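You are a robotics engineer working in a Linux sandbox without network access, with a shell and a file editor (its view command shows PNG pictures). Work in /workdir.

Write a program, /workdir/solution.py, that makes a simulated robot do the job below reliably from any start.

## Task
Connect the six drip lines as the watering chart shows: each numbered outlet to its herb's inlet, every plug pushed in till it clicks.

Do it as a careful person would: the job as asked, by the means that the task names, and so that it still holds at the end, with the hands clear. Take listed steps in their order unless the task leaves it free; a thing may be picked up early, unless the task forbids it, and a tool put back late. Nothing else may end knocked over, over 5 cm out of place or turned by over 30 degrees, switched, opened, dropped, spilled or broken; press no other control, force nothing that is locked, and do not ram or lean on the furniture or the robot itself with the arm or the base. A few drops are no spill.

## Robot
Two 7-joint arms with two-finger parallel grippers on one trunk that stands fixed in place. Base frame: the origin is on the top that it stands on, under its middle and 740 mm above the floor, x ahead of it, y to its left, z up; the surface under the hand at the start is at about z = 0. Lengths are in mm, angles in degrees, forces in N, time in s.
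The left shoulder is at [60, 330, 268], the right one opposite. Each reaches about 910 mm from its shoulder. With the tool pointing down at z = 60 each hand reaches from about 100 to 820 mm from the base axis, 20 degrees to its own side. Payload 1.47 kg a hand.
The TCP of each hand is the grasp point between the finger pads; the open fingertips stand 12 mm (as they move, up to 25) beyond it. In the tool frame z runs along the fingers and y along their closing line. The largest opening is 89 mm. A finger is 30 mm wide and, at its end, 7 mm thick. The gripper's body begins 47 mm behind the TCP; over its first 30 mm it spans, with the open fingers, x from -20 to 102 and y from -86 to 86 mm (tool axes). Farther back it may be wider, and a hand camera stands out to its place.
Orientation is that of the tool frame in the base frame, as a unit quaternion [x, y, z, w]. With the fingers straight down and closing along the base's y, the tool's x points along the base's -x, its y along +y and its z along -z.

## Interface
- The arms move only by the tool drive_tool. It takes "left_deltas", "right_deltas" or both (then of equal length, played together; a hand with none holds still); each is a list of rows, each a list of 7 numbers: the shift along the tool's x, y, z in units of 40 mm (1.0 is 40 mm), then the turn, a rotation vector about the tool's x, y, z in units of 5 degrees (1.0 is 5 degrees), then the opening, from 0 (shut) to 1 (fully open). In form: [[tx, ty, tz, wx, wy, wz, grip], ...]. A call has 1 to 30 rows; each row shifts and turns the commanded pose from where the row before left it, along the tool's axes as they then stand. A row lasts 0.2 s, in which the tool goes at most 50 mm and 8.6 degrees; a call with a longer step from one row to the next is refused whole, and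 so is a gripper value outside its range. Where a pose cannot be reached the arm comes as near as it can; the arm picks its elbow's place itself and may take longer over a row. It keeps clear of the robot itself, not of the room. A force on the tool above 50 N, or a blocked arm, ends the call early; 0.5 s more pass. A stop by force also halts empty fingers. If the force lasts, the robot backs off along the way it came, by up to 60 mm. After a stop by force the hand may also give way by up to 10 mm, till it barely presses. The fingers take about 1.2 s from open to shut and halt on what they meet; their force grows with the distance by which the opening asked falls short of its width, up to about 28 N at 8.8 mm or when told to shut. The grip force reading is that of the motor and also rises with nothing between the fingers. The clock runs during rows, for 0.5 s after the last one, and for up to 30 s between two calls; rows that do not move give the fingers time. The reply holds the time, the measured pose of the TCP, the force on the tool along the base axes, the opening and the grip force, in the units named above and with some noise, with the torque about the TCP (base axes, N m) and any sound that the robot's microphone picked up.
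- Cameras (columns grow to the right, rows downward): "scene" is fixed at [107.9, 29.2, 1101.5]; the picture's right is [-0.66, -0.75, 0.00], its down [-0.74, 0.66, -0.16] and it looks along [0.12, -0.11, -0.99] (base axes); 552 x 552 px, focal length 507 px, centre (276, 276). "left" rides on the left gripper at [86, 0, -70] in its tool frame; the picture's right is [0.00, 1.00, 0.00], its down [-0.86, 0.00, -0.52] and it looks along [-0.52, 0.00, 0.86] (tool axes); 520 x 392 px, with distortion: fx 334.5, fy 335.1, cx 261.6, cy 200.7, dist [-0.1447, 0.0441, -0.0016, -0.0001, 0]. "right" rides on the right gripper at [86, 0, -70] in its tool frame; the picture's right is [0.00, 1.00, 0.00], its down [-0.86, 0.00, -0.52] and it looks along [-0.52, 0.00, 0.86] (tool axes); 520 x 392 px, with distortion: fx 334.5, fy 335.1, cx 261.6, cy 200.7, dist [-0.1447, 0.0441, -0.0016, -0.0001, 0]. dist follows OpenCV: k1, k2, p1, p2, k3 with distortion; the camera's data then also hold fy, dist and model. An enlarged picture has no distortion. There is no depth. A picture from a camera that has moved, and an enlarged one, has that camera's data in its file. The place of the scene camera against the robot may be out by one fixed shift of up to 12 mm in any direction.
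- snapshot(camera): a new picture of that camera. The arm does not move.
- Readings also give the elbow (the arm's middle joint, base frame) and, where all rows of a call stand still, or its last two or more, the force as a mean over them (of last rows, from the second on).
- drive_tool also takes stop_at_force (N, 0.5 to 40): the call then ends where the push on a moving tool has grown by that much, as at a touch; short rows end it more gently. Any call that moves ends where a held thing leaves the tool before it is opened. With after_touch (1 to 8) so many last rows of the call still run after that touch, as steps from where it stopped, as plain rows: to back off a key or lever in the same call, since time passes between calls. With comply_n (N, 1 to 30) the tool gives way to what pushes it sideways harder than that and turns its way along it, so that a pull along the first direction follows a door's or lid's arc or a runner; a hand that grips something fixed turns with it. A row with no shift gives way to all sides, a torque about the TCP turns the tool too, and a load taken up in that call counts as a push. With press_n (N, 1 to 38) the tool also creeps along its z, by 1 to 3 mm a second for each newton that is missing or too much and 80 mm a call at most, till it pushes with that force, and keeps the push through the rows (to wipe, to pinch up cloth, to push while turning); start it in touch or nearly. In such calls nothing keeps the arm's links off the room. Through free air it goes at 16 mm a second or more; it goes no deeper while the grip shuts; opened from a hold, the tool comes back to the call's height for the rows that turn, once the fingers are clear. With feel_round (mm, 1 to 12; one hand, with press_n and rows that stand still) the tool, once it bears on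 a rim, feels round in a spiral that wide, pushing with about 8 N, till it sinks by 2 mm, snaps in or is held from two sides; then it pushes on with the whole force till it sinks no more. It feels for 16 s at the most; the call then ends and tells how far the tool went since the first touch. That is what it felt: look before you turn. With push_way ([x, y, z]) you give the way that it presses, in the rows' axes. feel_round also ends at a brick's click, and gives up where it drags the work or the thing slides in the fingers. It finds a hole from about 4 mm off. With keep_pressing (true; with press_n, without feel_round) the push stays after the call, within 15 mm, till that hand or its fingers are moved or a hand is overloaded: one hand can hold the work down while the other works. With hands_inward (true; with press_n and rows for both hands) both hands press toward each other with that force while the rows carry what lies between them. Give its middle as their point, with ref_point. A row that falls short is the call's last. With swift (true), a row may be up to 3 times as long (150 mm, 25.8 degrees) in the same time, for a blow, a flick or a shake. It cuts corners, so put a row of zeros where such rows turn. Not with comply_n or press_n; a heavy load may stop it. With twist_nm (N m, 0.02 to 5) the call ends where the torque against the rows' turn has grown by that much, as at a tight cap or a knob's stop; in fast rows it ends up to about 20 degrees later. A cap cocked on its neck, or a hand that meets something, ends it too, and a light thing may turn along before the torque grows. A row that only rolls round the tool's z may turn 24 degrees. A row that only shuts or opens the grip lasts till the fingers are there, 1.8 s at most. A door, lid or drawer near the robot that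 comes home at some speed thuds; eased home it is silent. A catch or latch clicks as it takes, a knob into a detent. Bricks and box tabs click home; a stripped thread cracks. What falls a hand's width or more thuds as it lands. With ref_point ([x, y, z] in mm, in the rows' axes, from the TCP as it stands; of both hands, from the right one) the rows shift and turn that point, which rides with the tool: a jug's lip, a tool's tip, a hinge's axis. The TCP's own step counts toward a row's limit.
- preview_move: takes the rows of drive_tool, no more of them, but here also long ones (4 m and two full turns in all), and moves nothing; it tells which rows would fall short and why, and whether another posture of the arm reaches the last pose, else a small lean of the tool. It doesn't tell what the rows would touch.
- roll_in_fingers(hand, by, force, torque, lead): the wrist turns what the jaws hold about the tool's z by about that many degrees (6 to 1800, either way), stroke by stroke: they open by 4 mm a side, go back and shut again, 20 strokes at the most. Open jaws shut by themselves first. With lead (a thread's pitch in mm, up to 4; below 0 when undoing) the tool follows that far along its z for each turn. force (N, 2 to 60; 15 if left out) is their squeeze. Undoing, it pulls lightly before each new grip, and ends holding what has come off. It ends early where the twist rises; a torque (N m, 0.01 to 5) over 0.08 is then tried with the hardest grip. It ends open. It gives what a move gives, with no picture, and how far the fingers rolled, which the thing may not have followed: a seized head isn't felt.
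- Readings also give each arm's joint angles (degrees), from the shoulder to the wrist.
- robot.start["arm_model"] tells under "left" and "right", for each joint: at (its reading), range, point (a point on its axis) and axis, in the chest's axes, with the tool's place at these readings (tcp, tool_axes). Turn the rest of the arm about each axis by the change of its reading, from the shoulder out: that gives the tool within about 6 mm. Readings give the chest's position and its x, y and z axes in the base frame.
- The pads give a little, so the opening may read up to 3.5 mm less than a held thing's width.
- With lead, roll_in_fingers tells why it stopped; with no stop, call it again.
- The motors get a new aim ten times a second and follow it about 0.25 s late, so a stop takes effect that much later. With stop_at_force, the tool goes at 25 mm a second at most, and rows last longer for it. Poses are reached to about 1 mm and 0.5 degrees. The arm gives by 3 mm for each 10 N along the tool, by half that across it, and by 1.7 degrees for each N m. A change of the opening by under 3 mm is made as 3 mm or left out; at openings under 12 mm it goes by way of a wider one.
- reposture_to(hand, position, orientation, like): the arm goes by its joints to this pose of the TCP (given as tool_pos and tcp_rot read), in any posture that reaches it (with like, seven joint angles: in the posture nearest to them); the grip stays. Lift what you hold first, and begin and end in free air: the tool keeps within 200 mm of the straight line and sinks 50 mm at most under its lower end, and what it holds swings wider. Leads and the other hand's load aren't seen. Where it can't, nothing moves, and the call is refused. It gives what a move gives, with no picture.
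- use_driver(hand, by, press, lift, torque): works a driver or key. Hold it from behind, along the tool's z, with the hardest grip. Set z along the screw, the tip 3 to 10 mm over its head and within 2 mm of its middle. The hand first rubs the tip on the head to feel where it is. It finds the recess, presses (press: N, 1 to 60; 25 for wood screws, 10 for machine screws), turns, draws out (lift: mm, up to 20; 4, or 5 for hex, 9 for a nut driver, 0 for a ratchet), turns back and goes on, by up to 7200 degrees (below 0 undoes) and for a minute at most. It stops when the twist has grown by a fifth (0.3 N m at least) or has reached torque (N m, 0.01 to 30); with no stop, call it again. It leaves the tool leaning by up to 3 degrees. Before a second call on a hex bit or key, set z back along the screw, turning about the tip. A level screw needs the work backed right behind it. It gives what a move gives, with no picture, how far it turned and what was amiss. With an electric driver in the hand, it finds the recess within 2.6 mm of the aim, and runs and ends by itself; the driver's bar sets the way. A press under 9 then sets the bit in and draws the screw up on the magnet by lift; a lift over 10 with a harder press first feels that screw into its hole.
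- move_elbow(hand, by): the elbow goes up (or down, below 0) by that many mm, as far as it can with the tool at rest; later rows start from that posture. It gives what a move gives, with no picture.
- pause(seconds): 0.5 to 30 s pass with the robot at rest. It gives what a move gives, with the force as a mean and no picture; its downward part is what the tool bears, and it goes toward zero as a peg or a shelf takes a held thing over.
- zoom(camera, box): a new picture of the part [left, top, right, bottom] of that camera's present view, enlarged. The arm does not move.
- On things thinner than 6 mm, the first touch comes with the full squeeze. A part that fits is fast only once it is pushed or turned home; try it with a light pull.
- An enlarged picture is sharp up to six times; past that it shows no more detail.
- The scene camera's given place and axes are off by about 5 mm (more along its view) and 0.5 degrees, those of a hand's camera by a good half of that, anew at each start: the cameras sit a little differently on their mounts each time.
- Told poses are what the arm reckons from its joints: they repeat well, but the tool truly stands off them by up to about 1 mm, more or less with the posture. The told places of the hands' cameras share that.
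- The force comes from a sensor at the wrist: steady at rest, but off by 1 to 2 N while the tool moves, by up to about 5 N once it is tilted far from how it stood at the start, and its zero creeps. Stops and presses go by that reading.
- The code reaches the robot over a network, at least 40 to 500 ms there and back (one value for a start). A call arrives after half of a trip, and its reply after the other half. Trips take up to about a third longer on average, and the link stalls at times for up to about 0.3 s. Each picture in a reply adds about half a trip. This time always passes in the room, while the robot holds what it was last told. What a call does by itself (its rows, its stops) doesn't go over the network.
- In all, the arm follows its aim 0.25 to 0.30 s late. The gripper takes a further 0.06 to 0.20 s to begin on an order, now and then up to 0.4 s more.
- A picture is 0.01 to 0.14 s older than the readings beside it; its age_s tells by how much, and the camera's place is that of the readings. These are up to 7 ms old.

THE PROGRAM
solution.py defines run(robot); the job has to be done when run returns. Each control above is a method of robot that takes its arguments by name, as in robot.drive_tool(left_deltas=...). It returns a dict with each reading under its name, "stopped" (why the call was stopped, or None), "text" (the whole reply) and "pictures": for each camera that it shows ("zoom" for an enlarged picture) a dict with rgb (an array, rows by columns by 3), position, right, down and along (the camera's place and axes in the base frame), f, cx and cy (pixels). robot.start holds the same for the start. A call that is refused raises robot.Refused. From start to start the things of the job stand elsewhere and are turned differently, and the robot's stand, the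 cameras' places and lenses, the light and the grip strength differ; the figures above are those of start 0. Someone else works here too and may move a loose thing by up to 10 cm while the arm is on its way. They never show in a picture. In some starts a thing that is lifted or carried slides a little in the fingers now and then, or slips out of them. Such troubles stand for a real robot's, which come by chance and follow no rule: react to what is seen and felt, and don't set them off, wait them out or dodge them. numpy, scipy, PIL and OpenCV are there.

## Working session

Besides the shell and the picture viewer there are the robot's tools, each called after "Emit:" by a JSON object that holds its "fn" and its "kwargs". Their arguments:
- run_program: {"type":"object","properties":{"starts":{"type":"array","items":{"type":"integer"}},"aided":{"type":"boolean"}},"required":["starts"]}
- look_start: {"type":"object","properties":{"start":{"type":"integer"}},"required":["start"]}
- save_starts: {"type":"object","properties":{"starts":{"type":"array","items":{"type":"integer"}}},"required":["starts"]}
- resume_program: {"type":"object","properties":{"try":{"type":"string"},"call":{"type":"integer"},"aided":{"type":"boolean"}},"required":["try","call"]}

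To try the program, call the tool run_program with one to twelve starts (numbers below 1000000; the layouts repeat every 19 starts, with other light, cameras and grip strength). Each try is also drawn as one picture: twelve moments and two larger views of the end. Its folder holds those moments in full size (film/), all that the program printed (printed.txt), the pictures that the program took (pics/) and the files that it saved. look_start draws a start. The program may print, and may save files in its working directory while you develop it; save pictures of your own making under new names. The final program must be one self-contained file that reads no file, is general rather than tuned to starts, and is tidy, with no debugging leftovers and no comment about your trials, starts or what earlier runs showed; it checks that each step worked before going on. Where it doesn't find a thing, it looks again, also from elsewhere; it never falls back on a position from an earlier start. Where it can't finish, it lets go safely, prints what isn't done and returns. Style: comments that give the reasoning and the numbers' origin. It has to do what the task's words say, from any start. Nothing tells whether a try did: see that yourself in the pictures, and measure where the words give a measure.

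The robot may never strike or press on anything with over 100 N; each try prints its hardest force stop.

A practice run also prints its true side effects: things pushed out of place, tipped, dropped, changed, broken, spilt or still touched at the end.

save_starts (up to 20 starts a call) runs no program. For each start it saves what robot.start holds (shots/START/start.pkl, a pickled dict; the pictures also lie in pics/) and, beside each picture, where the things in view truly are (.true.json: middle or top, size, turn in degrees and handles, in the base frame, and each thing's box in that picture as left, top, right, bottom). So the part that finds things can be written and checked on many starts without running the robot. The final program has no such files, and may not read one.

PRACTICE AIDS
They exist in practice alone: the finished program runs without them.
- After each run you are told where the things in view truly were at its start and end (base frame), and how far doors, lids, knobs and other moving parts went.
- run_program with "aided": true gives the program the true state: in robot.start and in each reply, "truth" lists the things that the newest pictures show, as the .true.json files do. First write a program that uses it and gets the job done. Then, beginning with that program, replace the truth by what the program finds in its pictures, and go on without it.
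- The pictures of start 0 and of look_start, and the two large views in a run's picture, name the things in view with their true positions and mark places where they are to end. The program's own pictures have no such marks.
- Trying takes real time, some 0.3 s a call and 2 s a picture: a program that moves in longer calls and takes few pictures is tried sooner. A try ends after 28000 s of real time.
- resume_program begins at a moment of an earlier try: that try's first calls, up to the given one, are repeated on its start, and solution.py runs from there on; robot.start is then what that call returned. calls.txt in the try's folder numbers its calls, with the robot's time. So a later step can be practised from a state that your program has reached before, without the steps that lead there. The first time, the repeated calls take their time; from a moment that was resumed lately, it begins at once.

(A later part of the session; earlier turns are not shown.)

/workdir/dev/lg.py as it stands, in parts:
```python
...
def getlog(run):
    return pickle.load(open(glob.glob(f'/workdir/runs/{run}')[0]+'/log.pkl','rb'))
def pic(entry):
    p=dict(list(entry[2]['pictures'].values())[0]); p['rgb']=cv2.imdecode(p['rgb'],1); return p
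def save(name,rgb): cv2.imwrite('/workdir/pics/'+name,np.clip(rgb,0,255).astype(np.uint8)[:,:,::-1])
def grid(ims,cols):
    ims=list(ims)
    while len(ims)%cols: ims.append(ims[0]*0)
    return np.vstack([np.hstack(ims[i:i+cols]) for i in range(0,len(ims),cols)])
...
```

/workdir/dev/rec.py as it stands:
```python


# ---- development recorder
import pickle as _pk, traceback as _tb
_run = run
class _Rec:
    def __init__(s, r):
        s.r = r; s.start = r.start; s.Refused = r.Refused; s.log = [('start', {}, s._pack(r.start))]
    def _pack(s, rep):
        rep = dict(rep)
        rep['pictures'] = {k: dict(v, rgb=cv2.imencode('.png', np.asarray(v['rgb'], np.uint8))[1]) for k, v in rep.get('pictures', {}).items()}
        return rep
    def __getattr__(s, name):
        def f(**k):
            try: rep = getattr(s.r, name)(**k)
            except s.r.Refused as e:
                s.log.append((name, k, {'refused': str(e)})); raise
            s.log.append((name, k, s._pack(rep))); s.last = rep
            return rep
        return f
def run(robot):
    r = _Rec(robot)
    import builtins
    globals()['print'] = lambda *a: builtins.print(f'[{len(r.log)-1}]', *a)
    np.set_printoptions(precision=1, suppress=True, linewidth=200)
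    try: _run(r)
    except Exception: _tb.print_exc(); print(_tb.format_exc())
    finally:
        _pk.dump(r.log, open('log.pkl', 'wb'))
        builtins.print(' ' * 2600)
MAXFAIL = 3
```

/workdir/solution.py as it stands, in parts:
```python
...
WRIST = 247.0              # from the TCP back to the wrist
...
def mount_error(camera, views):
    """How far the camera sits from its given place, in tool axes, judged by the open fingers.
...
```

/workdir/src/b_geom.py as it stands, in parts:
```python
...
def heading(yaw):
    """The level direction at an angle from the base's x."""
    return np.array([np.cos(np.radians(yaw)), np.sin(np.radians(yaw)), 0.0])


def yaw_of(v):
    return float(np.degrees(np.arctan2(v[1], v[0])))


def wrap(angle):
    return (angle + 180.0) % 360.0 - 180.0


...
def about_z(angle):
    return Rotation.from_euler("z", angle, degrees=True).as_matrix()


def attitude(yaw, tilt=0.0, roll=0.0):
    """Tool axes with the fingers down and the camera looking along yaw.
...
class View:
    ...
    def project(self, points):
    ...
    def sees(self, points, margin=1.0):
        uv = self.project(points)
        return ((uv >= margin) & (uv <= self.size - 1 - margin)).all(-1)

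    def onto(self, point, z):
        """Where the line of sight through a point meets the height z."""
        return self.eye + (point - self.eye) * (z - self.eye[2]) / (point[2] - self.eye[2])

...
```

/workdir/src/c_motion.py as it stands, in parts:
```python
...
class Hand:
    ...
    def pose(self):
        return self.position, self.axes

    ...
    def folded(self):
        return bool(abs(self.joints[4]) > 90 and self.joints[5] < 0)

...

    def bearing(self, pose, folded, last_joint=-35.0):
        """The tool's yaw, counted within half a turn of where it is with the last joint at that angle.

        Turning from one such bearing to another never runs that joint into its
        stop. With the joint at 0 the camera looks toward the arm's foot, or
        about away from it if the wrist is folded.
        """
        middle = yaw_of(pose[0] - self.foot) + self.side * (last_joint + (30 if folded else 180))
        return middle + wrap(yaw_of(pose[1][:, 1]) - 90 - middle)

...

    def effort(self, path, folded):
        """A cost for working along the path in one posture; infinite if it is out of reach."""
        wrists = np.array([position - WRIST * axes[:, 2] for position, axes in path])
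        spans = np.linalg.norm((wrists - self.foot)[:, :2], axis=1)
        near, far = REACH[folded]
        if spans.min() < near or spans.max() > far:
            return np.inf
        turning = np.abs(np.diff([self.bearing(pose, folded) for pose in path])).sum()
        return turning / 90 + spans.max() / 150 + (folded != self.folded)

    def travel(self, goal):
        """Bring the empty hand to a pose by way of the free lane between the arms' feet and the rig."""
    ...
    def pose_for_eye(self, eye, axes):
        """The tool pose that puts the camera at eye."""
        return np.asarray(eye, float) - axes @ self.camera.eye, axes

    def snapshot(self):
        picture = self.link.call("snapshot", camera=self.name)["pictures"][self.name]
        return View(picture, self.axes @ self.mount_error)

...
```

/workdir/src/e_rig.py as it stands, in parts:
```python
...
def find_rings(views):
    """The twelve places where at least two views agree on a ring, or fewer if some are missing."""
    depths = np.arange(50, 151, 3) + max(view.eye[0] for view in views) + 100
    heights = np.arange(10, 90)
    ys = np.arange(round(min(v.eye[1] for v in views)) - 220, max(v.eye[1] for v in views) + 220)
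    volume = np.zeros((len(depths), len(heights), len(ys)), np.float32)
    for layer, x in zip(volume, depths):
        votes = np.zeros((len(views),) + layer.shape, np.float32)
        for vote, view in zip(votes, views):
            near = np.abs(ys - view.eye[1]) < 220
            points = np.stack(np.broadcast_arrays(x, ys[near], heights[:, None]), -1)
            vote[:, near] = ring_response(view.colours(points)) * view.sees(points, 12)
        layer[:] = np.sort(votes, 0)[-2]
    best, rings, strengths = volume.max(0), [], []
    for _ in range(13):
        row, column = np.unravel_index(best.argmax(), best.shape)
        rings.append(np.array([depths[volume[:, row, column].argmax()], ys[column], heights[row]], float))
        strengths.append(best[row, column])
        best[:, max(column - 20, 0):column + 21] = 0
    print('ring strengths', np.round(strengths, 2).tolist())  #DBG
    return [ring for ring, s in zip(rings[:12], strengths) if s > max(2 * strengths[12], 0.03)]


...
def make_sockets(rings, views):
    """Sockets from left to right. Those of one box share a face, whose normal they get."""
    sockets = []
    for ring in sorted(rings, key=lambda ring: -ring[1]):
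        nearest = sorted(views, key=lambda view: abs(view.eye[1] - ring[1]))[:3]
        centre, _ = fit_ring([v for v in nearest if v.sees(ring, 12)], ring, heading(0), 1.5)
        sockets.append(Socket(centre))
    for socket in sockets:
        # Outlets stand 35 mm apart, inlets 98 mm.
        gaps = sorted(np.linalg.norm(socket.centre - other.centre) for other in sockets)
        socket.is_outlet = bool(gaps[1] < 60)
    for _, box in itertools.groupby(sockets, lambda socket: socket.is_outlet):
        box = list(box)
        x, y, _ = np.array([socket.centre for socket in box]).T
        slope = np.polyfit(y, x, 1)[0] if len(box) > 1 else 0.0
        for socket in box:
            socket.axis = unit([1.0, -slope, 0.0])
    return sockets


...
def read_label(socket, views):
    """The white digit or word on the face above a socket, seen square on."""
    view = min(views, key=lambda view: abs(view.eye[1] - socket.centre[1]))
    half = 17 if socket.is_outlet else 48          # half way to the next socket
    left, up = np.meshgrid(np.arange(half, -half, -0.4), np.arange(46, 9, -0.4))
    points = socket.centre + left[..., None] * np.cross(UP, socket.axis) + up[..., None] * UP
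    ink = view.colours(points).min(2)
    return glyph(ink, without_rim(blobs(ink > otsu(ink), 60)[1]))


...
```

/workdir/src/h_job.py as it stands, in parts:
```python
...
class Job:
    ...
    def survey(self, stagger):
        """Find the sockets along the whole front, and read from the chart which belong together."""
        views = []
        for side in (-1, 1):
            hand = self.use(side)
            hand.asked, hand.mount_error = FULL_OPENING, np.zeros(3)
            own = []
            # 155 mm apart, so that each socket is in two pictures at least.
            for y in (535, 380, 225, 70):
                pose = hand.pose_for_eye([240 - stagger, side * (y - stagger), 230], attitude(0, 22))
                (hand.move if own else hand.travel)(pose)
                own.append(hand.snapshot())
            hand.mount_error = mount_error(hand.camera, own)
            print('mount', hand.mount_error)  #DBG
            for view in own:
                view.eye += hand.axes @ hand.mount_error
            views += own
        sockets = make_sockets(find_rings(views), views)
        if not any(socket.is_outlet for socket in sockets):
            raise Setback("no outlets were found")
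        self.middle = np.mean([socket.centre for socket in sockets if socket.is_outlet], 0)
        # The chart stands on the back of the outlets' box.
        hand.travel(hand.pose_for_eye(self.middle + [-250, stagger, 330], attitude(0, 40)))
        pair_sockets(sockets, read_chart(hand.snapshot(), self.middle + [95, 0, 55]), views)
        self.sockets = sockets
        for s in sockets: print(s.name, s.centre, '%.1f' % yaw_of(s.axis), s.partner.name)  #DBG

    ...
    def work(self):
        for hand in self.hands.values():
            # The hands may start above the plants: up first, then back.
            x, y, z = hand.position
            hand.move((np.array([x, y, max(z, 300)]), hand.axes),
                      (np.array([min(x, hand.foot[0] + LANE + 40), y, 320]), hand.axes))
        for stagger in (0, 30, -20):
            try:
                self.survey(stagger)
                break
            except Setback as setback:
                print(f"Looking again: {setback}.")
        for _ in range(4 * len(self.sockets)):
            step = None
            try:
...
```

```bash
cd /workdir && cat > dev/calls.py <<'E'
exec(open('/workdir/dev/lg.py').read())
L=getlog(sys.argv[1]); a,b=int(sys.argv[2]),int(sys.argv[3])
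for i in range(a,min(b+1,len(L))):
    n,k,r=L[i]
    h='left' if 'left_deltas' in k else 'right' if 'right_deltas' in k else k.get('hand')
    if h and h+'_tool_pos' in r:
        R=Rotation.from_quat(r[h+'_tcp_rot']).as_matrix()
        print(i,n[:5],h,len(k.get(h+'_deltas',[])),'t%.1f'%r['time'],np.array(r[h+'_tool_pos']),'yaw %.0f'%wrap(yaw_of(R[:,1])-90),np.round(r[h+'_joint angles']).astype(int),'F',np.array(r[h+'_ft_force']),'op',r[h+'_opening'],r.get('heard',''),(r['stopped'] or '')[:110])
    else: print(i,n,str(r.get('refused',''))[:200], r.get('text','')[:200] if n=='preview_move' else '')
E
python3 dev/calls.py 012_start6 3 36
```

```text
3 drive left 2 t1.6 [339.7 295.9 319.8] yaw 0 [  77  -61  -40  132  -34  100 -132] F [-0.1  0.1  0. ] op 88.8  
4 drive right 6 t3.6 [339.4 -65.8 320.1] yaw 0 [  32  -19    9  120    3   78 -139] F [ 0.1 -0.6  0.6] op 88.8  
5 drive left 16 t7.5 [280.3 500.7 299.8] yaw 90 [ 35 -65 -42 136 -38 100 -83] F [ 0.1 -0.1  0. ] op 88.8  
6 drive right 15 t11.3 [ 345.9 -534.1  196.7] yaw 0 [  30  -80  -63  153  -64   70 -174] F [-0.1 -0.1  0.5] op 88.8  
7 snapshot  
8 drive right 5 t13.4 [ 346.5 -379.8  197.2] yaw -0 [  36  -76  -46  167  -55   66 -150] F [-0.2  0.1  0.4] op 88.8  
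9 snapshot  
10 drive right 5 t16.1 [ 345.2 -226.4  196.6] yaw 0 [  56  -56  -30  165  -46   56 -122] F [-0.1 -0.2  0.1] op 88.8  
11 snapshot  
12 drive right 5 t18.0 [346.1 -68.7 197.7] yaw 0 [  72  -25  -22  149  -37   46 -104] F [0.5 0.1 0.8] op 88.8  
13 snapshot  
14 drive right 18 t23.4 [ 279.7 -500.1  297.2] yaw -90 [ 24 -58 -39 137 -32  94 -91] F [-0.1 -0.5  0. ] op 88.8  
15 drive left 30 t30.1 [300.4 524.  200.5] yaw -63 [ -8 -42 -37 153 -12  58  84] F [-0.2 -0.2 -0.1] op 88.8  
16 drive left 10 t32.8 [346.7 535.5 198.3] yaw 0 [-20 -36 -22 158   2  38 138] F [-0.4 -0.1 -0.3] op 88.8  
17 snapshot  
18 drive left 5 t34.8 [345.6 379.9 198.5] yaw 0 [-14 -56   2 171   9  44 162] F [ 0.1  0.  -0.6] op 88.8  
19 snapshot  
20 drive left 5 t36.8 [347.2 225.  199.1] yaw 0 [-19 -66  45 165  46  55 170] F [-0.3  0.  -0.3] op 88.8  
21 snapshot  
22 drive left 5 t38.6 [347.1 105.8 198.6] yaw 0 [-31 -80  64 150  64  72 176] F [ 0.2  0.  -0.4] op 88.8  
23 drive left 2 t39.5 [347.1 105.8 198.6] yaw 0 [-31 -80  64 150  64  72 176] F [ 0.   0.  -0.1] op 88.8  
24 drive left 30 t46.2 [299.7 384.5 199.3] yaw 145 [ -3 -35  -8 151  -5  75 -42] F [-0.1 -0.1  0. ] op 88.8  
25 drive left 10 t48.9 [279.5 500.4 299. ] yaw 90 [   1  -47  -27  139  -19   85 -106] F [ 0.2 -0.2 -0.3] op 88.8  
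26 drive right 30 t55.6 [ 299.6 -504.1  199.9] yaw 63 [-20 -40 -23 156  -2  57  78] F [-0.1 -0.6  0.2] op 88.8  
27 drive right 9 t58.9 [ 315.  -506.2  198.3] yaw -0 [-35 -45  -8 165  12  44 131] F [-0.1 -0.3  0.1] op 88.8  
28 snapshot  
29 drive right 5 t60.8 [ 315.3 -349.9  196.4] yaw -0 [-19 -71  15 175  22  55 159] F [ 0.3 -0.7  0.3] op 88.8  
30 snapshot  
31 drive right 5 t62.8 [ 316.  -194.8  198.6] yaw 0 [-20 -82  51 165  54  69 171] F [-0.2 -0.1  0.5] op 88.8  
32 snapshot  
33 drive right 5 t64.5 [315.9 -97.6 197.3] yaw 0 [-32 -96  62 151  70  87 175] F [ 0.2 -0.3  0.7] op 88.8  
34 drive right 2 t65.4 [315.9 -98.  197.4] yaw 0 [-32 -96  62 151  70  87 175] F [ 0.2 -0.3  0.6] op 88.8  
35 drive right 30 t72.1 [ 300.4 -358.8  200.7] yaw -144 [-18 -31  20 148  -3  79 -37] F [ 0.1 -0.6 -0.2] op 88.8  
36 drive right 21 t77.1 [ 366.5 -555.1  197.8] yaw 0 [  35  -77  -66  148  -65   70 -174] F [0.2 0.4 0.6] op 88.8  
```

```bash
cd /workdir && cat > dev/ed.py <<'E'
def sub(f,*pairs):
    p='/workdir/src/'+f; s=open(p).read()
    for a,b in zip(pairs[::2],pairs[1::2]):
        if isinstance(a,tuple): a=s[s.index(a[0]):s.index(a[1],s.index(a[0]))]
        assert s.count(a)==1,(s.count(a),a)
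        s=s.replace(a,b)
    open(p,'w').write(s)
E
python3 - <<'E'
exec(open('/workdir/dev/ed.py').read())
sub('h_job.py',("            own = []\n","        sockets = make_sockets"),'''            own = []
            # 155 mm apart, so that each socket is in two pictures at least. The outer
            # views turn outward with the arm, which spares the last joint.
            for y in (535, 380, 225, 70):
                aim = np.array([440 + stagger, side * (y - stagger), 230])
                yaw = side * max(side * yaw_of(aim - hand.foot) + 5, 0)
                hand.travel(hand.pose_for_eye(aim - 200 * heading(yaw), attitude(yaw, 22)))
                own.append((hand.snapshot(), hand.axes))
            hand.mount_error = mount_error(hand.camera, [view for view, _ in own])
            print('mount', hand.mount_error)  #DBG
            for view, axes in own:
                view.eye += axes @ hand.mount_error
                views.append(view)
''',"(0, 30, -20)","(0, 25, -25)")
sub('c_motion.py',"last_joint=-35.0","last_joint=-48.0",
"        middle = yaw_of(pose[0] - self.foot) + self.side * (last_joint + (30 if folded else 180))\n",
"        outward = yaw_of(pose[0] - WRIST * pose[1][:, 2] - self.foot)\n        middle = outward + self.side * (last_joint + (30 if folded else 180))\n")
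sub('c_motion.py',("    def bearing(","    def effort("),'''    def bearing(self, pose, folded, last_joint=None):
        """The tool's yaw, counted within half a turn of where it is with the last joint at that angle.

        Turning from one such bearing to another never runs that joint into its
        stop. With the joint at 0 the camera looks toward the arm's foot, or
        about away from it if the wrist is folded. In the usual posture the range
        is set off to one side, where the outer inlets need it; the arm gains
        those degrees by swinging its elbow.
        """
        if last_joint is None:
            last_joint = 0 if folded else -48
        outward = yaw_of(pose[0] - WRIST * pose[1][:, 2] - self.foot)
        middle = outward + self.side * (last_joint + (30 if folded else 180))
        return middle + wrap(yaw_of(pose[1][:, 1]) - 90 - middle)

    def sweep(self, start, goal, last_joint=None):
        """Poses that lead from start to goal, turning the way round that the wrist allows."""
        angle = self.bearing(goal, self.folded) - self.bearing(start, self.folded, last_joint)
        parts = int(abs(angle) // 150) + 1
        return [(start[0] + (goal[0] - start[0]) * t, about_z(angle * t) @ start[1])
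                for t in np.arange(1, parts) / parts] + [goal]

''')
sub('b_geom.py',"    def onto(self",'''    def aside(self, point):
        """How many pixels to the side of the picture's middle a point lies."""
        return abs(self.project(point)[0] - self.centre[0])

    def onto(self''')
sub('e_rig.py',("    depths = np.arange(50","    volume = "),'''    depths = np.arange(150, 251, 3) + min(view.eye[0] for view in views)
    heights = np.arange(10, 90)
    ys = np.arange(-700, 700)
''',"            near = np.abs(ys - view.eye[1]) < 220\n","            near = view.sees(np.stack(np.broadcast_arrays(x, ys, heights.mean()), -1))\n",
"key=lambda view: abs(view.eye[1] - ring[1]))","key=lambda view: view.aside(ring))",
"key=lambda view: abs(view.eye[1] - socket.centre[1]))","key=lambda view: view.aside(socket.centre))")
E
cat src/*.py dev/rec.py > solution.py; python3 -c "import solution"
```

```text
(no output)
```

Emit:
{"fn": "run_program", "kwargs": {"starts": [6], "aided": true}}

```text
start 6: the program ran to its end; ended at 372 s after 227 calls; force stops 1, the hardest at 50 N; side effects: none; picture: runs/013_start6/film.png
truly, at the start (base frame, mm): red drip line middle [205.0, 5.0, 5.0]; red plug middle [205.0, 312.0, 9.0], turned -113.0 degrees; red plug middle [205.0, -302.0, 9.0], turned -46.0 degrees; blue drip line middle [228.0, 92.0, 5.0]; blue plug middle [236.0, 399.0, 9.0], turned -141.0 degrees; blue plug middle [220.0, -215.0, 9.0], turned -97.0 degrees; yellow drip line middle [266.0, -12.0, 5.0]; yellow plug middle [279.0, 295.0, 9.0], turned -43.0 degrees; yellow plug middle [254.0, -319.0, 9.0], turned -112.0 degrees; green drip line middle [301.0, 66.0, 5.0]; green plug middle [306.0, 373.0, 9.0], turned -77.0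 degrees; green plug middle [296.0, -241.0, 9.0], turned -79.0 degrees; orange drip line middle [330.0, -5.0, 5.0]; orange plug middle [321.0, 302.0, 9.0], turned -39.0 degrees; orange plug middle [340.0, -312.0, 9.0], turned -108.0 degrees; white drip line middle [359.0, 62.0, 5.0]
truly, at the end (base frame, mm): red drip line middle [205.0, 5.0, 5.0]; red plug middle [205.0, 312.0, 9.0], turned -106.0 degrees; red plug middle [205.0, -302.0, 9.0], turned -48.0 degrees; blue drip line middle [228.0, 92.0, 5.0]; blue plug middle [236.0, 399.0, 9.0], turned -131.0 degrees; blue plug middle [220.0, -215.0, 9.0], turned -93.0 degrees; yellow drip line middle [309.0, 161.0, 18.0]; yellow plug middle [427.0, 330.0, 42.0], turned -88.0 degrees; yellow plug middle [428.0, 129.0, 42.0], turned 90.0 degrees; green drip line middle [299.0, -151.0, 18.0]; green plug middle [428.0, 22.0, 42.0], turned 87.0 degrees; green plug middle [428.0, -350.0, 42.0], turned 167.0 degrees; orange drip line middle [330.0, -5.0, 5.0]; orange plug middle [321.0, 302.0, 9.0], turned -45.0 degrees; orange plug middle [339.0, -312.0, 9.0], turned -102.0 degrees; white drip line middle [373.0, -106.0, 20.0]
```

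```bash
cd /workdir && cut -c1-330 runs/013_start6/printed.txt | grep -v "^ *$"
```

```text
[13] mount [-0.3  2.3  2.6]
[22] mount [-2.7  1.9 -0.4]
[22] ring strengths [0.4099999964237213, 0.38999998569488525, 0.3799999952316284, 0.3799999952316284, 0.36000001430511475, 0.36000001430511475, 0.2199999988079071, 0.18000000715255737, 0.17000000178813934, 0.1599999964237213, 0.15000000596046448, 0.14000000059604645, 0.029999999329447746]
[24] likeness [0.97, 0.99, 0.97, 0.98, 0.95, 0.96] next [0.35, 0.62, 0.6, 0.15, 0.8, 0.69] [0 1 2 3 4 5]
[24] likeness [0.96, 0.97, 0.96, 0.92, 0.95, 0.95] next [0.04, 0.12, 0.46, 0.12, 0.15, 0.48] [1 3 0 5 2 4]
[24] inlet 1 from the left [439.1 429.6  41.7] -0.2 outlet 3 from the left
[24] inlet 2 from the left [438.4 329.5  42.2] -0.2 outlet 1 from the left
[24] inlet 3 from the left [438.5 229.6  42.2] -0.2 outlet 5 from the left
[24] outlet 1 from the left [440.  129.3  41.2] 0.1 inlet 2 from the left
[24] outlet 2 from the left [439.9  93.2  41.3] 0.1 inlet 4 from the left
[24] outlet 3 from the left [439.8  57.2  41.5] 0.1 inlet 1 from the left
[24] outlet 4 from the left [439.6  21.1  41.5] 0.1 inlet 6 from the left
[24] outlet 5 from the left [440.4 -14.9  41.3] 0.1 inlet 3 from the left
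[24] outlet 6 from the left [440.1 -51.   41.5] 0.1 inlet 5 from the left
[24] inlet 4 from the left [ 439.6 -150.8   41.7] 0.2 outlet 2 from the left
[24] inlet 5 from the left [ 439.4 -250.7   42. ] 0.2 outlet 6 from the left
[24] inlet 6 from the left [ 440.2 -350.7   41.7] 0.2 outlet 4 from the left
[26] loose 1 [('red', 204, 312, 88, 0.97, 0.0), ('orange', 318, 301, 96, 0.89, 0.48), ('yellow', 277, 294, 88, 0.95, 0.0), ('green', 304, 374, 88, 0.91, 0.0), ('blue', 234, 400, 88, 0.89, 0.0), ('white', 355, 369, 88, 0.96, 0.0), ('white', 397, 185, 88, 0.57, 0.0)]
[29] loose -1 [('red', 205, -303, -88, 0.97, 0.0), ('orange', 340, -314, -88, 0.88, 0.0), ('yellow', 253, -320, -96, 0.92, 0.0), ('green', 295, -241, -96, 0.97, 0.0), ('blue', 221, -215, -88, 0.97, 0.2), ('white', 360, -246, -88, 0.98, 0.0)]
[29] STEP t=59 -8.7 white [355. 369.   9.] ('outlet 6 from the left', 'left', False)
[32] close [357.  367.9  10. ] yaw 90.3 pitch 0.1 roll 0.4 clarity 3.83 crowding 0.00
[35] pick [357.  368.1   9.3] yaw 90.4 pitch -0.2 roll -0.0 clarity 3.93 [ 67.5 -36.1 -72.4 158.3 -60.   53.3 -44.8]
[37] short -0.1 [ 0.1 -0.5 -0.1] [ 0.2 -0.1  0.2]
[42] in hand [1.7 0.6 0.1] tip [ 1.7  0.7 -0.1] yaw 0.2 pitch -0.3 roll -22.1 clarity 2.96 opening 14.5
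[42] ring [-0.8  0.9  0.9] clarity 2.06 [ 170.3  -38.6 -114.2  121.9  -59.9   50.9  -87.4]
[44] entered 4.2 [ 4.2 -0.6 -0.3] [-2.3  0.6 -0.4] False
[44]    push 4.2 [-2.1  0.7 -0.4] [-0.2  0.4  0.1]
[45]    push 4.7 [-5.   0.6 -1.3] [0.  0.2 0.3]
[46]    push 6.4 [-6.3  0.7 -1.2] [ 0.1 -0.2 -0. ]
[47]    push 8.5 [-7.2  0.5  0.2] [-0.  -0.3 -0.2]
[48]    push 8.7 [-9.4  1.3  0.3] [-0.1  0.4  0.1]
[49]    push 9.4 [-12.5   1.5   1.8] [ 0.  -0.2 -0. ]
[50]    push 10.1 [-16.1   1.6   1.7] [0.2 0.5 0.5]
[51]    push 10.8 [-18.3   2.3   1.4] [-0.2 -0.2  0.2]
[52] heard snap
[52]    push 13.9 [-15.5  -1.6  -1.3] [ 0.1  0.1 -0.2]
[58] clicked True depth 14.5 [14.5  0.1 -0.3] [1.  0.1 0.2]
[61] seated? outlet 6 from the left white [-0.8  0.2  0.5] clarity 4.44
[64] loose -1 [('red', 205, -303, -88, 0.97, 0.0), ('orange', 339, -315, -88, 0.9, 0.12), ('yellow', 253, -320, -96, 0.95, 0.0), ('green', 295, -242, -96, 0.97, 0.0), ('blue', 219, -215, -96, 0.98, 0.34), ('white', 360, -322, -112, 0.98, 0.3), ('white', 401, -107, -80, 0.79, 0.01)]
[67] loose 1 [('red', 203, 312, 88, 0.96, 0.0), ('orange', 318, 301, 96, 0.9, 0.41), ('yellow', 277, 294, 88, 0.95, 0.0), ('green', 303, 373, 88, 0.9, 0.0), ('blue', 234, 401, 88, 0.9, 0.0), ('white', 397, 185, 80, 0.51, 0.0)]
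[67] STEP t=120 -7.2 green [303. 373.   9.] ('outlet 4 from the left', 'left', False)
[69] close [305.4 372.    9.6] yaw 89.3 pitch 0.2 roll 0.0 clarity 3.11 crowding 0.00
[72] pick [305.4 372.1   9.2] yaw 89.3 pitch -0.0 roll 0.1 clarity 3.21 [ 61.2 -58.2 -70.3 167.  -71.   71.1 -40.5]
[74] short 0.2 [0.8 0.  0.2] [ 0.4 -0.4  0.1]
[79] in hand [ 0.2 -0.1  0.1] tip [ 0.2 -0.7  0.4] yaw -1.4 pitch 0.5 roll 12.5 clarity 1.97 opening 15.2
[79] ring [-1.5  0.8  1.3] clarity 2.16 [148.1 -44.6 -99.8 133.1 -69.7  54.7 -86.5]
[81] entered 3.9 [ 3.9 -0.5 -0.4] [-0.1  0.5 -0.4] True
[81]    push 3.9 [-0.3  0.7  0.2] [0.  0.4 0.2]
[82]    push 3.9 [-3.4  1.1  0.2] [ 0.3  0.1 -0.2]
[83]    push 5.1 [-5.4  1.2 -0.1] [-0.2  0.  -0. ]
[84]    push 5.7 [-7.9  0.4  0.2] [-0.2  0.1  0.2]
[85]    push 8.2 [-9.2  0.5  0.5] [0.2 0.  0.4]
[86]    push 8.6 [-11.5   1.6   1.6] [ 0.2  0.1 -0.4]
[87]    push 8.9 [-14.6   2.6   2.9] [-0.3  0.1  0.2]
[88]    push 10.0 [-17.8   1.3   1.3] [0.3 0.3 0.4]
[89]    push 12.3 [-17.1  -1.   -1. ] [0.2 0.1 0.2]
[90] heard snap
[90]    push 14.0 [-18.9   1.1   1.4] [-0.3  0.3 -0.1]
[94] clicked True depth 14.1 [14.1  0.3  0.4] [-0.6 -0.3  0. ]
[97] seated? outlet 4 from the left green [-0.1  1.   0.7] clarity 2.89
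[100] loose -1 [('red', 204, -303, -96, 0.95, 0.0), ('orange', 339, -315, -88, 0.9, 0.15), ('yellow', 253, -320, -96, 0.94, 0.0), ('green', 309, -295, -48, 0.92, 0.0), ('blue', 220, -217, -88, 0.92, 0.46), ('white', 360, -322, -112, 0.98, 0.28), ('white', 401, -108, -88, 0.68, 0.0)]
[100] STEP t=168 -6.1 yellow [ 253. -320.    9.] ('outlet 1 from the left', 'right', False)
[102] close [ 254.5 -317.9    8.8] yaw -92.7 pitch 0.5 roll -0.2 clarity 3.93 crowding 0.00
[105] pick [ 254.5 -317.9    8.9] yaw -92.7 pitch 0.3 roll -0.1 clarity 3.89 [  5.6 -39.1  15.1 180.1  -0.6  41.4 -69.6]
[107] short 0.5 [-0.2  0.3  0.5] [ 0.3 -0.3  0.7]
[112] in hand [0.8 0.4 0.3] tip [0.8 1.1 0.5] yaw 1.6 pitch 0.5 roll -12.8 clarity 3.19 opening 15.2
[112] ring [-0.7  0.3  0.9] clarity 2.12 [  38.3   28.5   19.7  110.3  -27.7   40.  -103.8]
[114] entered 3.0 [ 3.   0.3 -0.7] [-0.4 -0.4  0.5] True
[114]    push 3.0 [ 0.  -0.4  0.5] [ 0.1 -0.1 -0. ]
[115]    push 3.2 [-3.2 -1.2  1.6] [ 0.1  0.2 -0.2]
[116]    push 5.6 [-3.2 -1.   0.1] [-0.3  0.2 -0.1]
[117]    push 6.7 [-4.  -0.2 -0.3] [ 0.1 -0.1  0.1]
[118]    push 7.6 [-7.6 -2.5  3.1] [ 0.4 -0.1  0.2]
[119]    push 8.4 [-10.1  -3.5   2.7] [-0.1  0.3 -0.1]
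[120]    push 8.8 [-11.3  -0.9   1. ] [-0.3  0.5 -0.4]
[121]    push 10.9 [-12.   -0.9   0.2] [-0.1 -0.2 -0. ]
[122] heard snap
[122]    push 12.7 [-11.7  -0.4  -1.2] [-0.1 -0.1 -0.1]
[128] clicked True depth 12.8 [12.8  0.   0.2] [-0.4  0.3 -0.2]
[131] seated? outlet 1 from the left yellow [0.2 0.1 0.2] clarity 4.04
[134] loose 1 [('red', 203, 312, 88, 0.95, 0.0), ('orange', 318, 301, 96, 0.91, 0.0), ('yellow', 254, 289, 104, 0.97, 0.0), ('yellow', 300, 48, 64, 0.59, 0.36), ('blue', 234, 400, 88, 0.9, 0.0), ('white', 166, 123, 96, 0.66, 0.5), ('white', 397, 187, 88, 0.51, 0.0)]
[134] STEP t=219 -5.3 blue [234. 400.   9.] ('outlet 2 from the left', 'left', True)
[137] folded left [-107.5  -20.    53.6  116.2 -163.6  -76.6   30.5]
[139] close [235.4 398.    9.5] yaw 88.6 pitch -0.0 roll 0.2 clarity 3.24 crowding 0.00
[140] left hand would fall short: row 1 (row 1: the arm would meet the robot's body; short by 7.0 mm and 1.0 degrees; another posture of the arm reaches the last pose) [ -93.8  -26.8   52.   153.3 -152.5  -44.9   23.7]
[140] Trying again: the left arm cannot bring the blue plug to its socket.
[143] loose -1 [('red', 205, -303, -88, 0.98, 0.0), ('orange', 339, -315, -88, 0.89, 0.08), ('green', 295, -98, -64, 0.97, 0.0), ('blue', 219, -215, -96, 0.98, 0.34), ('white', 359, -325, -120, 0.98, 0.27), ('white', 403, -112, -72, 0.82, 0.06), ('white', 402, -220, 72, 0.65, 0.18)]
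[143] STEP t=239 -4.6 red [ 205. -303.    9.] ('outlet 3 from the left', 'right', True)
[145] Trying again: reposture_to was refused: it found no way there; nothing moved.
[147] loose -1 [('red', 205, -303, -88, 0.97, 0.0), ('orange', 339, -314, -88, 0.89, 0.05), ('green', 295, -98, -64, 0.97, 0.0), ('blue', 219, -215, -96, 0.98, 0.28), ('white', 359, -324, -120, 0.97, 0.27), ('white', 402, -110, -72, 0.84, 0.08)]
[147] STEP t=248 -8.1 orange [ 339. -314.    9.] ('outlet 3 from the left', 'right', False)
[149] close [ 339.4 -311.2    8.8] yaw -89.2 pitch 0.3 roll -0.1 clarity 3.45 crowding 0.02
[152] pick [ 339.3 -311.1    8.9] yaw -89.4 pitch 0.2 roll -0.0 clarity 3.43 [ -4.2 -15.9  17.  165.  -10.1  32.6 -70.4]
[154] short 8.0 [-0.3 -0.3  8. ] [ 0.4 -0.3  0. ]
[154] Trying again: a finger came down on something beside the orange plug.
[158] loose -1 [('red', 205, -303, -88, 0.97, 0.0), ('orange', 339, -314, -88, 0.88, 0.04), ('green', 295, -98, -64, 0.98, 0.0), ('blue', 219, -215, -96, 0.98, 0.26), ('white', 359, -325, -120, 0.99, 0.22), ('white', 402, -112, -72, 0.69, 0.12)]
[158] STEP t=266 2.9 green [295. -98.   9.] ('inlet 6 from the left', 'right', False)
[160] close [294.3 -97.2  10.2] yaw -62.4 pitch -7.0 roll -0.5 clarity 2.98 crowding 0.00
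[163] pick [294.2 -97.   10.9] yaw -62.4 pitch -7.4 roll -0.2 clarity 2.93 [ 20.2  -4.9  31.  152.7 -11.3  35.8 -57.1]
[165] short 0.1 [-0.1  0.1  0.1] [ 0.3 -0.1  0.4]
[170] in hand [ 1.5  0.5 -0.3] tip [1.5 0.5 0.2] yaw -0.1 pitch 1.1 roll 2.0 clarity 2.33 opening 16.1
[170] ring [-1.6  0.7  0.7] clarity 2.23 [  29.2  -13.9  -39.   164.8  -23.9   17.5 -168. ]
[172] entered 3.7 [ 3.7 -0.1 -0.2] [-0.2  0.2 -0.3] False
[172]    push 3.7 [-0.5  0.4  0. ] [-0.1  0.1  0.1]
[173]    push 4.9 [-3.2  0.9 -0.7] [ 0.2 -0.1  0. ]
[174]    push 7.3 [-5.  -0.9  0.5] [-0.3  0.   0.1]
[175]    push 8.4 [-7.4 -0.8  1.6] [0.2 0.1 0. ]
[176]    push 9.2 [-10.6   0.2   1.6] [-0.1  0.4 -0.3]
[177]    push 9.8 [-14.   -0.7   3.5] [0.  0.1 0.2]
[178]    push 10.7 [-17.1  -0.5   4.4] [-0.   0.1 -0.2]
[179]    push 10.8 [-18.3   1.    1.9] [0.  0.7 0.1]
[180] heard snap
[180]    push 14.8 [-15.2  -1.1  -0.7] [-0.1 -0.1  0.2]
[186] clicked True depth 14.6 [14.6  0.5 -0.7] [-1.7 -1.4  3.6]
[189] seated? inlet 6 from the left green [-0.   0.6 -0.5] clarity 2.82
[192] loose 1 [('red', 203, 312, 88, 0.97, 0.0), ('orange', 319, 302, 88, 0.88, 0.0), ('yellow', 272, 290, 104, 0.94, 0.0), ('yellow', 391, 100, 88, 0.57, 0.02), ('blue', 234, 400, 88, 0.89, 0.0), ('white', 399, 198, 80, 0.88, 0.0), ('white', 399, 153, -80, 0.87, 0.0), ('white', 397, 289, 80, 0.59, 0.04)]
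[192] STEP t=320 3.5 yellow [272. 290.   9.] ('inlet 2 from the left', 'left', True)
[194] close [273.8 289.3  11.8] yaw 103.0 pitch -0.3 roll -26.2 clarity 3.97 crowding 0.00
[197] pick [273.7 289.6  10.7] yaw 103.0 pitch -0.3 roll -25.7 clarity 4.13 [ -83.5  -65.6   81.5  152.6 -117.5  -65.4   51.2]
[199] short -1.1 [ 0.   0.2 -1.1] [ 0.3 -0.1 -0.7]
[204] in hand [-0.7 -0.  -0. ] tip [-0.7  0.   0. ] yaw 0.2 pitch 0.1 roll -28.3 clarity 2.75 opening 14.0
[204] ring [0.3 0.2 0.4] clarity 2.06 [-118.6  -20.4  105.3  139.9 -135.9  -31.8  -48.1]
[206] entered 3.0 [3.  0.4 0.3] [-0.1  0.5 -1. ] True
[206]    push 3.0 [-0.5  0.7 -0.1] [0.  0.1 0.3]
[207]    push 4.2 [-3.5  0.3  0.6] [-0.   0.2 -0.2]
[208]    push 6.1 [-4.8  1.3 -1.1] [-0.1  0.1  0.2]
[209]    push 7.5 [-8.6  1.   2.8] [ 0.2 -0.   0.1]
[210]    push 7.9 [-10.3   0.4   1.5] [ 0.2  0.2 -0.4]
[211]    push 8.9 [-13.2   0.4   1. ] [-0.1  0.3  0.2]
[212] heard snap
[212]    push 11.6 [-12.6  -0.1   0.2] [-0.1  0.3  0.2]
[217] clicked True depth 11.7 [11.7  0.2  0.2] [0.2 0.5 0.9]
[220] seated? inlet 2 from the left yellow [-0.2  0.5  0.1] clarity 3.78
[222] loose 1 [('red', 203, 312, 88, 0.97, 0.0), ('orange', 319, 305, 80, 0.79, 0.53), ('yellow', 385, 104, -144, 0.51, 0.01), ('blue', 234, 401, 88, 0.89, 0.0), ('white', 397, 157, -88, 0.64, 0.0), ('white', 396, 181, 88, 0.54, 0.01), ('white', 216, 519, -104, 0.53, 0.07)]
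[222] STEP t=362 9.4 red [203. 312.   9.] ('outlet 2 from the left', 'left', True)
[225] close [204.2 311.   10.1] yaw 90.2 pitch -0.3 roll -0.3 clarity 3.51 crowding 0.00
[226] left hand would fall short: row 1 (row 1: the arm would meet the robot's body; short by 19.0 mm and 2.0 degrees; another posture of the arm reaches the last pose) [ -47.3  -31.4   32.8  162.  -160.7  -45.8   55.7]
[226] Trying again: the left arm cannot bring the red plug to its socket.
[227] Not done: no plug is in inlet 1 from the left, inlet 3 from the left, outlet 2 from the left, outlet 3 from the left, outlet 5 from the left, inlet 4 from the left, inlet 5 from the left.
```

```bash
cd /workdir && cat > dev/pics.py <<'E'
exec(open('/workdir/dev/lg.py').read())
L=getlog(sys.argv[1]); cols=int(sys.argv[2]); ims=[]
for i in map(int,sys.argv[3:]):
    while not L[i][2].get('pictures'): i-=1
    im=cv2.resize(np.ascontiguousarray(pic(L[i])['rgb'][::-1,::-1]),(520,392)); cv2.putText(im,str(i),(3,14),0,0.5,(255,0,255),1); ims.append(im)
save('a.png',grid(ims,cols))
E
python3 dev/pics.py 013_start6 3 29 64 100 143 192 222 149 152 112; python3 dev/calls.py 013_start6 0 230 | grep -i "limit"; python3 dev/calls.py 013_start6 141 146;  python3 dev/calls.py 013_start6 150 157; python3 dev/calls.py 013_start6 30 64 | cut -c1-130
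```

```text
38 drive left 1 t73.5 [357.3 355.4  32.4] yaw 90 [ 75 -30 -83 159 -64  44 -42] F [ 0.6 -1.5  3.1] op 14.5  stopped in row 1 (left hand): the force on the tool passed its limit at 50 N (the readings are from after the 
141 drive left 9 t234.8 [280.2 499.8 300.5] yaw 90 [-113  -23   56  116 -161  -78   27] F [ 0.3  0.2 -0.4] op 20.5  
142 drive right 18 t239.2 [ 220.7 -160.8  299.5] yaw 0 [  35  -50    8  144    6   86 -141] F [ 0.2 -0.4  0.3] op 20.5  
143 zoom  
144 drive right 18 t243.9 [ 279.3 -500.4  300.3] yaw -90 [ -10  -43  -20  139  -14   83 -113] F [ 0.1 -0.6  0.5] op 20.5  
145 reposture_to it found no way there; nothing moved 
146 drive right 18 t248.5 [ 221.  -161.   297.5] yaw -0 [  35  -50    8  145    5   85 -140] F [ 0.2 -0.4  0.6] op 20.5  
150 preview_move  every row is in reach
151 drive right 2 t255.1 [ 339.7 -298.9   60.3] yaw -89 [ -4 -16  17 165 -10  33 -70] F [ 0.1 -0.3  0. ] op 20.5  
152 zoom  
153 drive right 2 t256.8 [ 338.7 -299.1   47.8] yaw -90 [ -6 -13  18 165 -12  30 -68] F [0.2 0.2 0.3] op 20.5  
154 drive right 7 t258.6 [ 338.9 -299.3   37.1] yaw -90 [ -7 -10  18 166 -15  27 -66] F [ 0.4 -0.3  0. ] op 20.5  stopped in row 6 (right hand): the force on the tool changed by as much as was asked; the commanded pose now l
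155 drive right 1 t259.5 [ 338.9 -299.3   37.1] yaw -90 [ -7 -10  18 166 -15  27 -66] F [ 0.3 -0.4  0.2] op 20.5  
156 drive right 4 t261.0 [ 339.4 -290.6   86.6] yaw -89 [ -1 -21  16 164  -6  39 -72] F [0.6 0.1 0.1] op 20.5  
157 drive right 19 t265.5 [ 219.9 -160.9  299.1] yaw 0 [  39  -50    5  145    4   86 -138] F [ 0.2  0.  -0.2] op 20.5  
30 drive right 18 t63.7 [ 281.4 -499.9  298.6] yaw -90 [  -7  -43  -22  139  -15   83 -112] F [-0.2 -0.8  0.1] op 20.7  
31 drive left 9 t66.2 [356.3 399.9 114.2] yaw 88 [ 54 -51 -65 155 -55  66 -62] F [ 0.2 -0.1 -0.2] op 20.7  
32 zoom  
33 preview_move  every row is in reach
34 drive left 2 t68.0 [357.5 356.2  63. ] yaw 91 [ 68 -36 -72 158 -60  53 -45] F [ 0.2  0.4 -0.3] op 20.7  
35 zoom  
36 drive left 2 t69.8 [357.6 356.4  47.9] yaw 90 [ 70 -33 -77 159 -62  49 -44] F [ 0.5  0.1 -0.2] op 20.7  
37 drive left 7 t72.2 [357.1 355.7  29.4] yaw 90 [ 76 -29 -84 159 -64  44 -42] F [ 0.2 -0.1  0.2] op 20.7  stopped in row 7 (left 
38 drive left 1 t73.5 [357.3 355.4  32.4] yaw 90 [ 75 -30 -83 159 -64  44 -42] F [ 0.6 -1.5  3.1] op 14.5  stopped in row 1 (left 
39 drive left 3 t74.8 [356.9 355.   84.3] yaw 90 [ 63 -39 -66 158 -56  57 -47] F [ 0.2 -0.2 -0.4] op 14.5  
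40 drive left 21 t79.8 [324.1 -50.5  83.4] yaw 0 [ 170  -26 -111  131  -49   45  -87] F [0.  0.  0.2] op 14.5  
41 drive left 4 t81.2 [388.9 -51.2  65. ] yaw 0 [ 170  -39 -114  122  -60   51  -87] F [-0.2 -0.1  0. ] op 14.5  
42 zoom  
43 drive left 1 t82.7 [395.2 -50.8  65.3] yaw 0 [ 170  -39 -114  122  -60   50  -88] F [-0.1 -0.2 -0.3] op 14.5  
44 drive left 5 t84.4 [404.  -51.5  65.3] yaw 0 [ 170  -40 -115  120  -60   52  -89] F [-2.3  0.6 -0.4] op 14.5  
45 drive left 2 t85.4 [404.4 -51.1  64.8] yaw -0 [ 170  -40 -115  120  -60   51  -89] F [-5.2  0.5 -1.3] op 14.5  
46 drive left 2 t86.5 [405.9 -51.4  64.5] yaw 0 [ 170  -40 -115  120  -61   51  -88] F [-6.5  0.6 -1.2] op 14.5  
47 drive left 2 t87.6 [408.  -51.2  64.1] yaw 0 [ 171  -40 -115  120  -61   51  -88] F [-7.4  0.4  0.2] op 14.5  
48 drive left 2 t88.7 [408.5 -51.1  64.5] yaw 0 [ 170  -40 -115  119  -60   52  -90] F [-9.6  1.2  0.3] op 14.5  
49 drive left 2 t89.8 [408.9 -51.1  64.3] yaw 0 [ 170  -40 -115  119  -61   52  -89] F [-12.7   1.4   1.8] op 14.5  
50 drive left 2 t90.9 [409.9 -50.8  64.6] yaw -0 [ 170  -41 -115  119  -60   52  -90] F [-16.3   1.5   1.7] op 14.5  
51 drive left 2 t92.0 [410.3 -51.1  64.3] yaw -0 [ 170  -41 -115  119  -62   52  -89] F [-18.5   2.2   1.4] op 14.5  
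52 drive left 2 t93.0 [413.5 -51.1  64.6] yaw 0 [ 170  -42 -115  119  -62   52  -89] F [-15.7  -1.7  -1.3] op 14.5 snap 
53 drive left 2 t94.1 [413.9 -51.1  64.5] yaw 1 [ 170  -41 -115  119  -62   52  -88] F [-3.2 -4.3 -5.4] op 14.5  
54 drive left 1 t95.0 [413.8 -51.1  64.4] yaw 1 [ 170  -41 -115  119  -63   52  -88] F [-3.2 -2.2 -1.5] op 14.5  
55 drive left 1 t95.9 [413.8 -51.1  64.3] yaw 1 [ 170  -41 -115  119  -63   52  -88] F [ 0.  -2.6 -1.7] op 14.5  
56 drive left 1 t96.8 [413.7 -51.3  64.3] yaw 1 [ 170  -41 -115  119  -63   52  -87] F [-1.4  0.1  2.2] op 14.5  
57 drive left 1 t97.6 [413.7 -51.3  64.3] yaw 1 [ 170  -41 -115  119  -63   52  -87] F [ 1.8 -0.6 -0.2] op 14.5  
58 drive left 1 t98.5 [413.7 -51.3  64.3] yaw 1 [ 170  -41 -115  119  -63   52  -87] F [0.8 0.  0.2] op 14.5  
59 drive left 1 t100.1 [413.7 -51.3  64.2] yaw 1 [ 170  -41 -115  119  -63   52  -87] F [-0.2  0.  -0.6] op 21.2  
60 drive left 4 t101.6 [404.4 -51.8 112.9] yaw 1 [ 165  -37 -107  120  -56   56  -90] F [ 0.1 -0.3 -0.3] op 21.2  
61 zoom  
62 drive left 20 t106.8 [279.4 500.6 299.5] yaw 90 [ 49 -77 -42 134 -45 111 -72] F [-0.1 -0.1 -0.3] op 21.2  
63 drive right 18 t111.1 [ 220.1 -161.1  300.1] yaw 0 [  37  -50    6  145    5   86 -139] F [ 0.1 -0.5  0.8] op 20.7  
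64 zoom  
```

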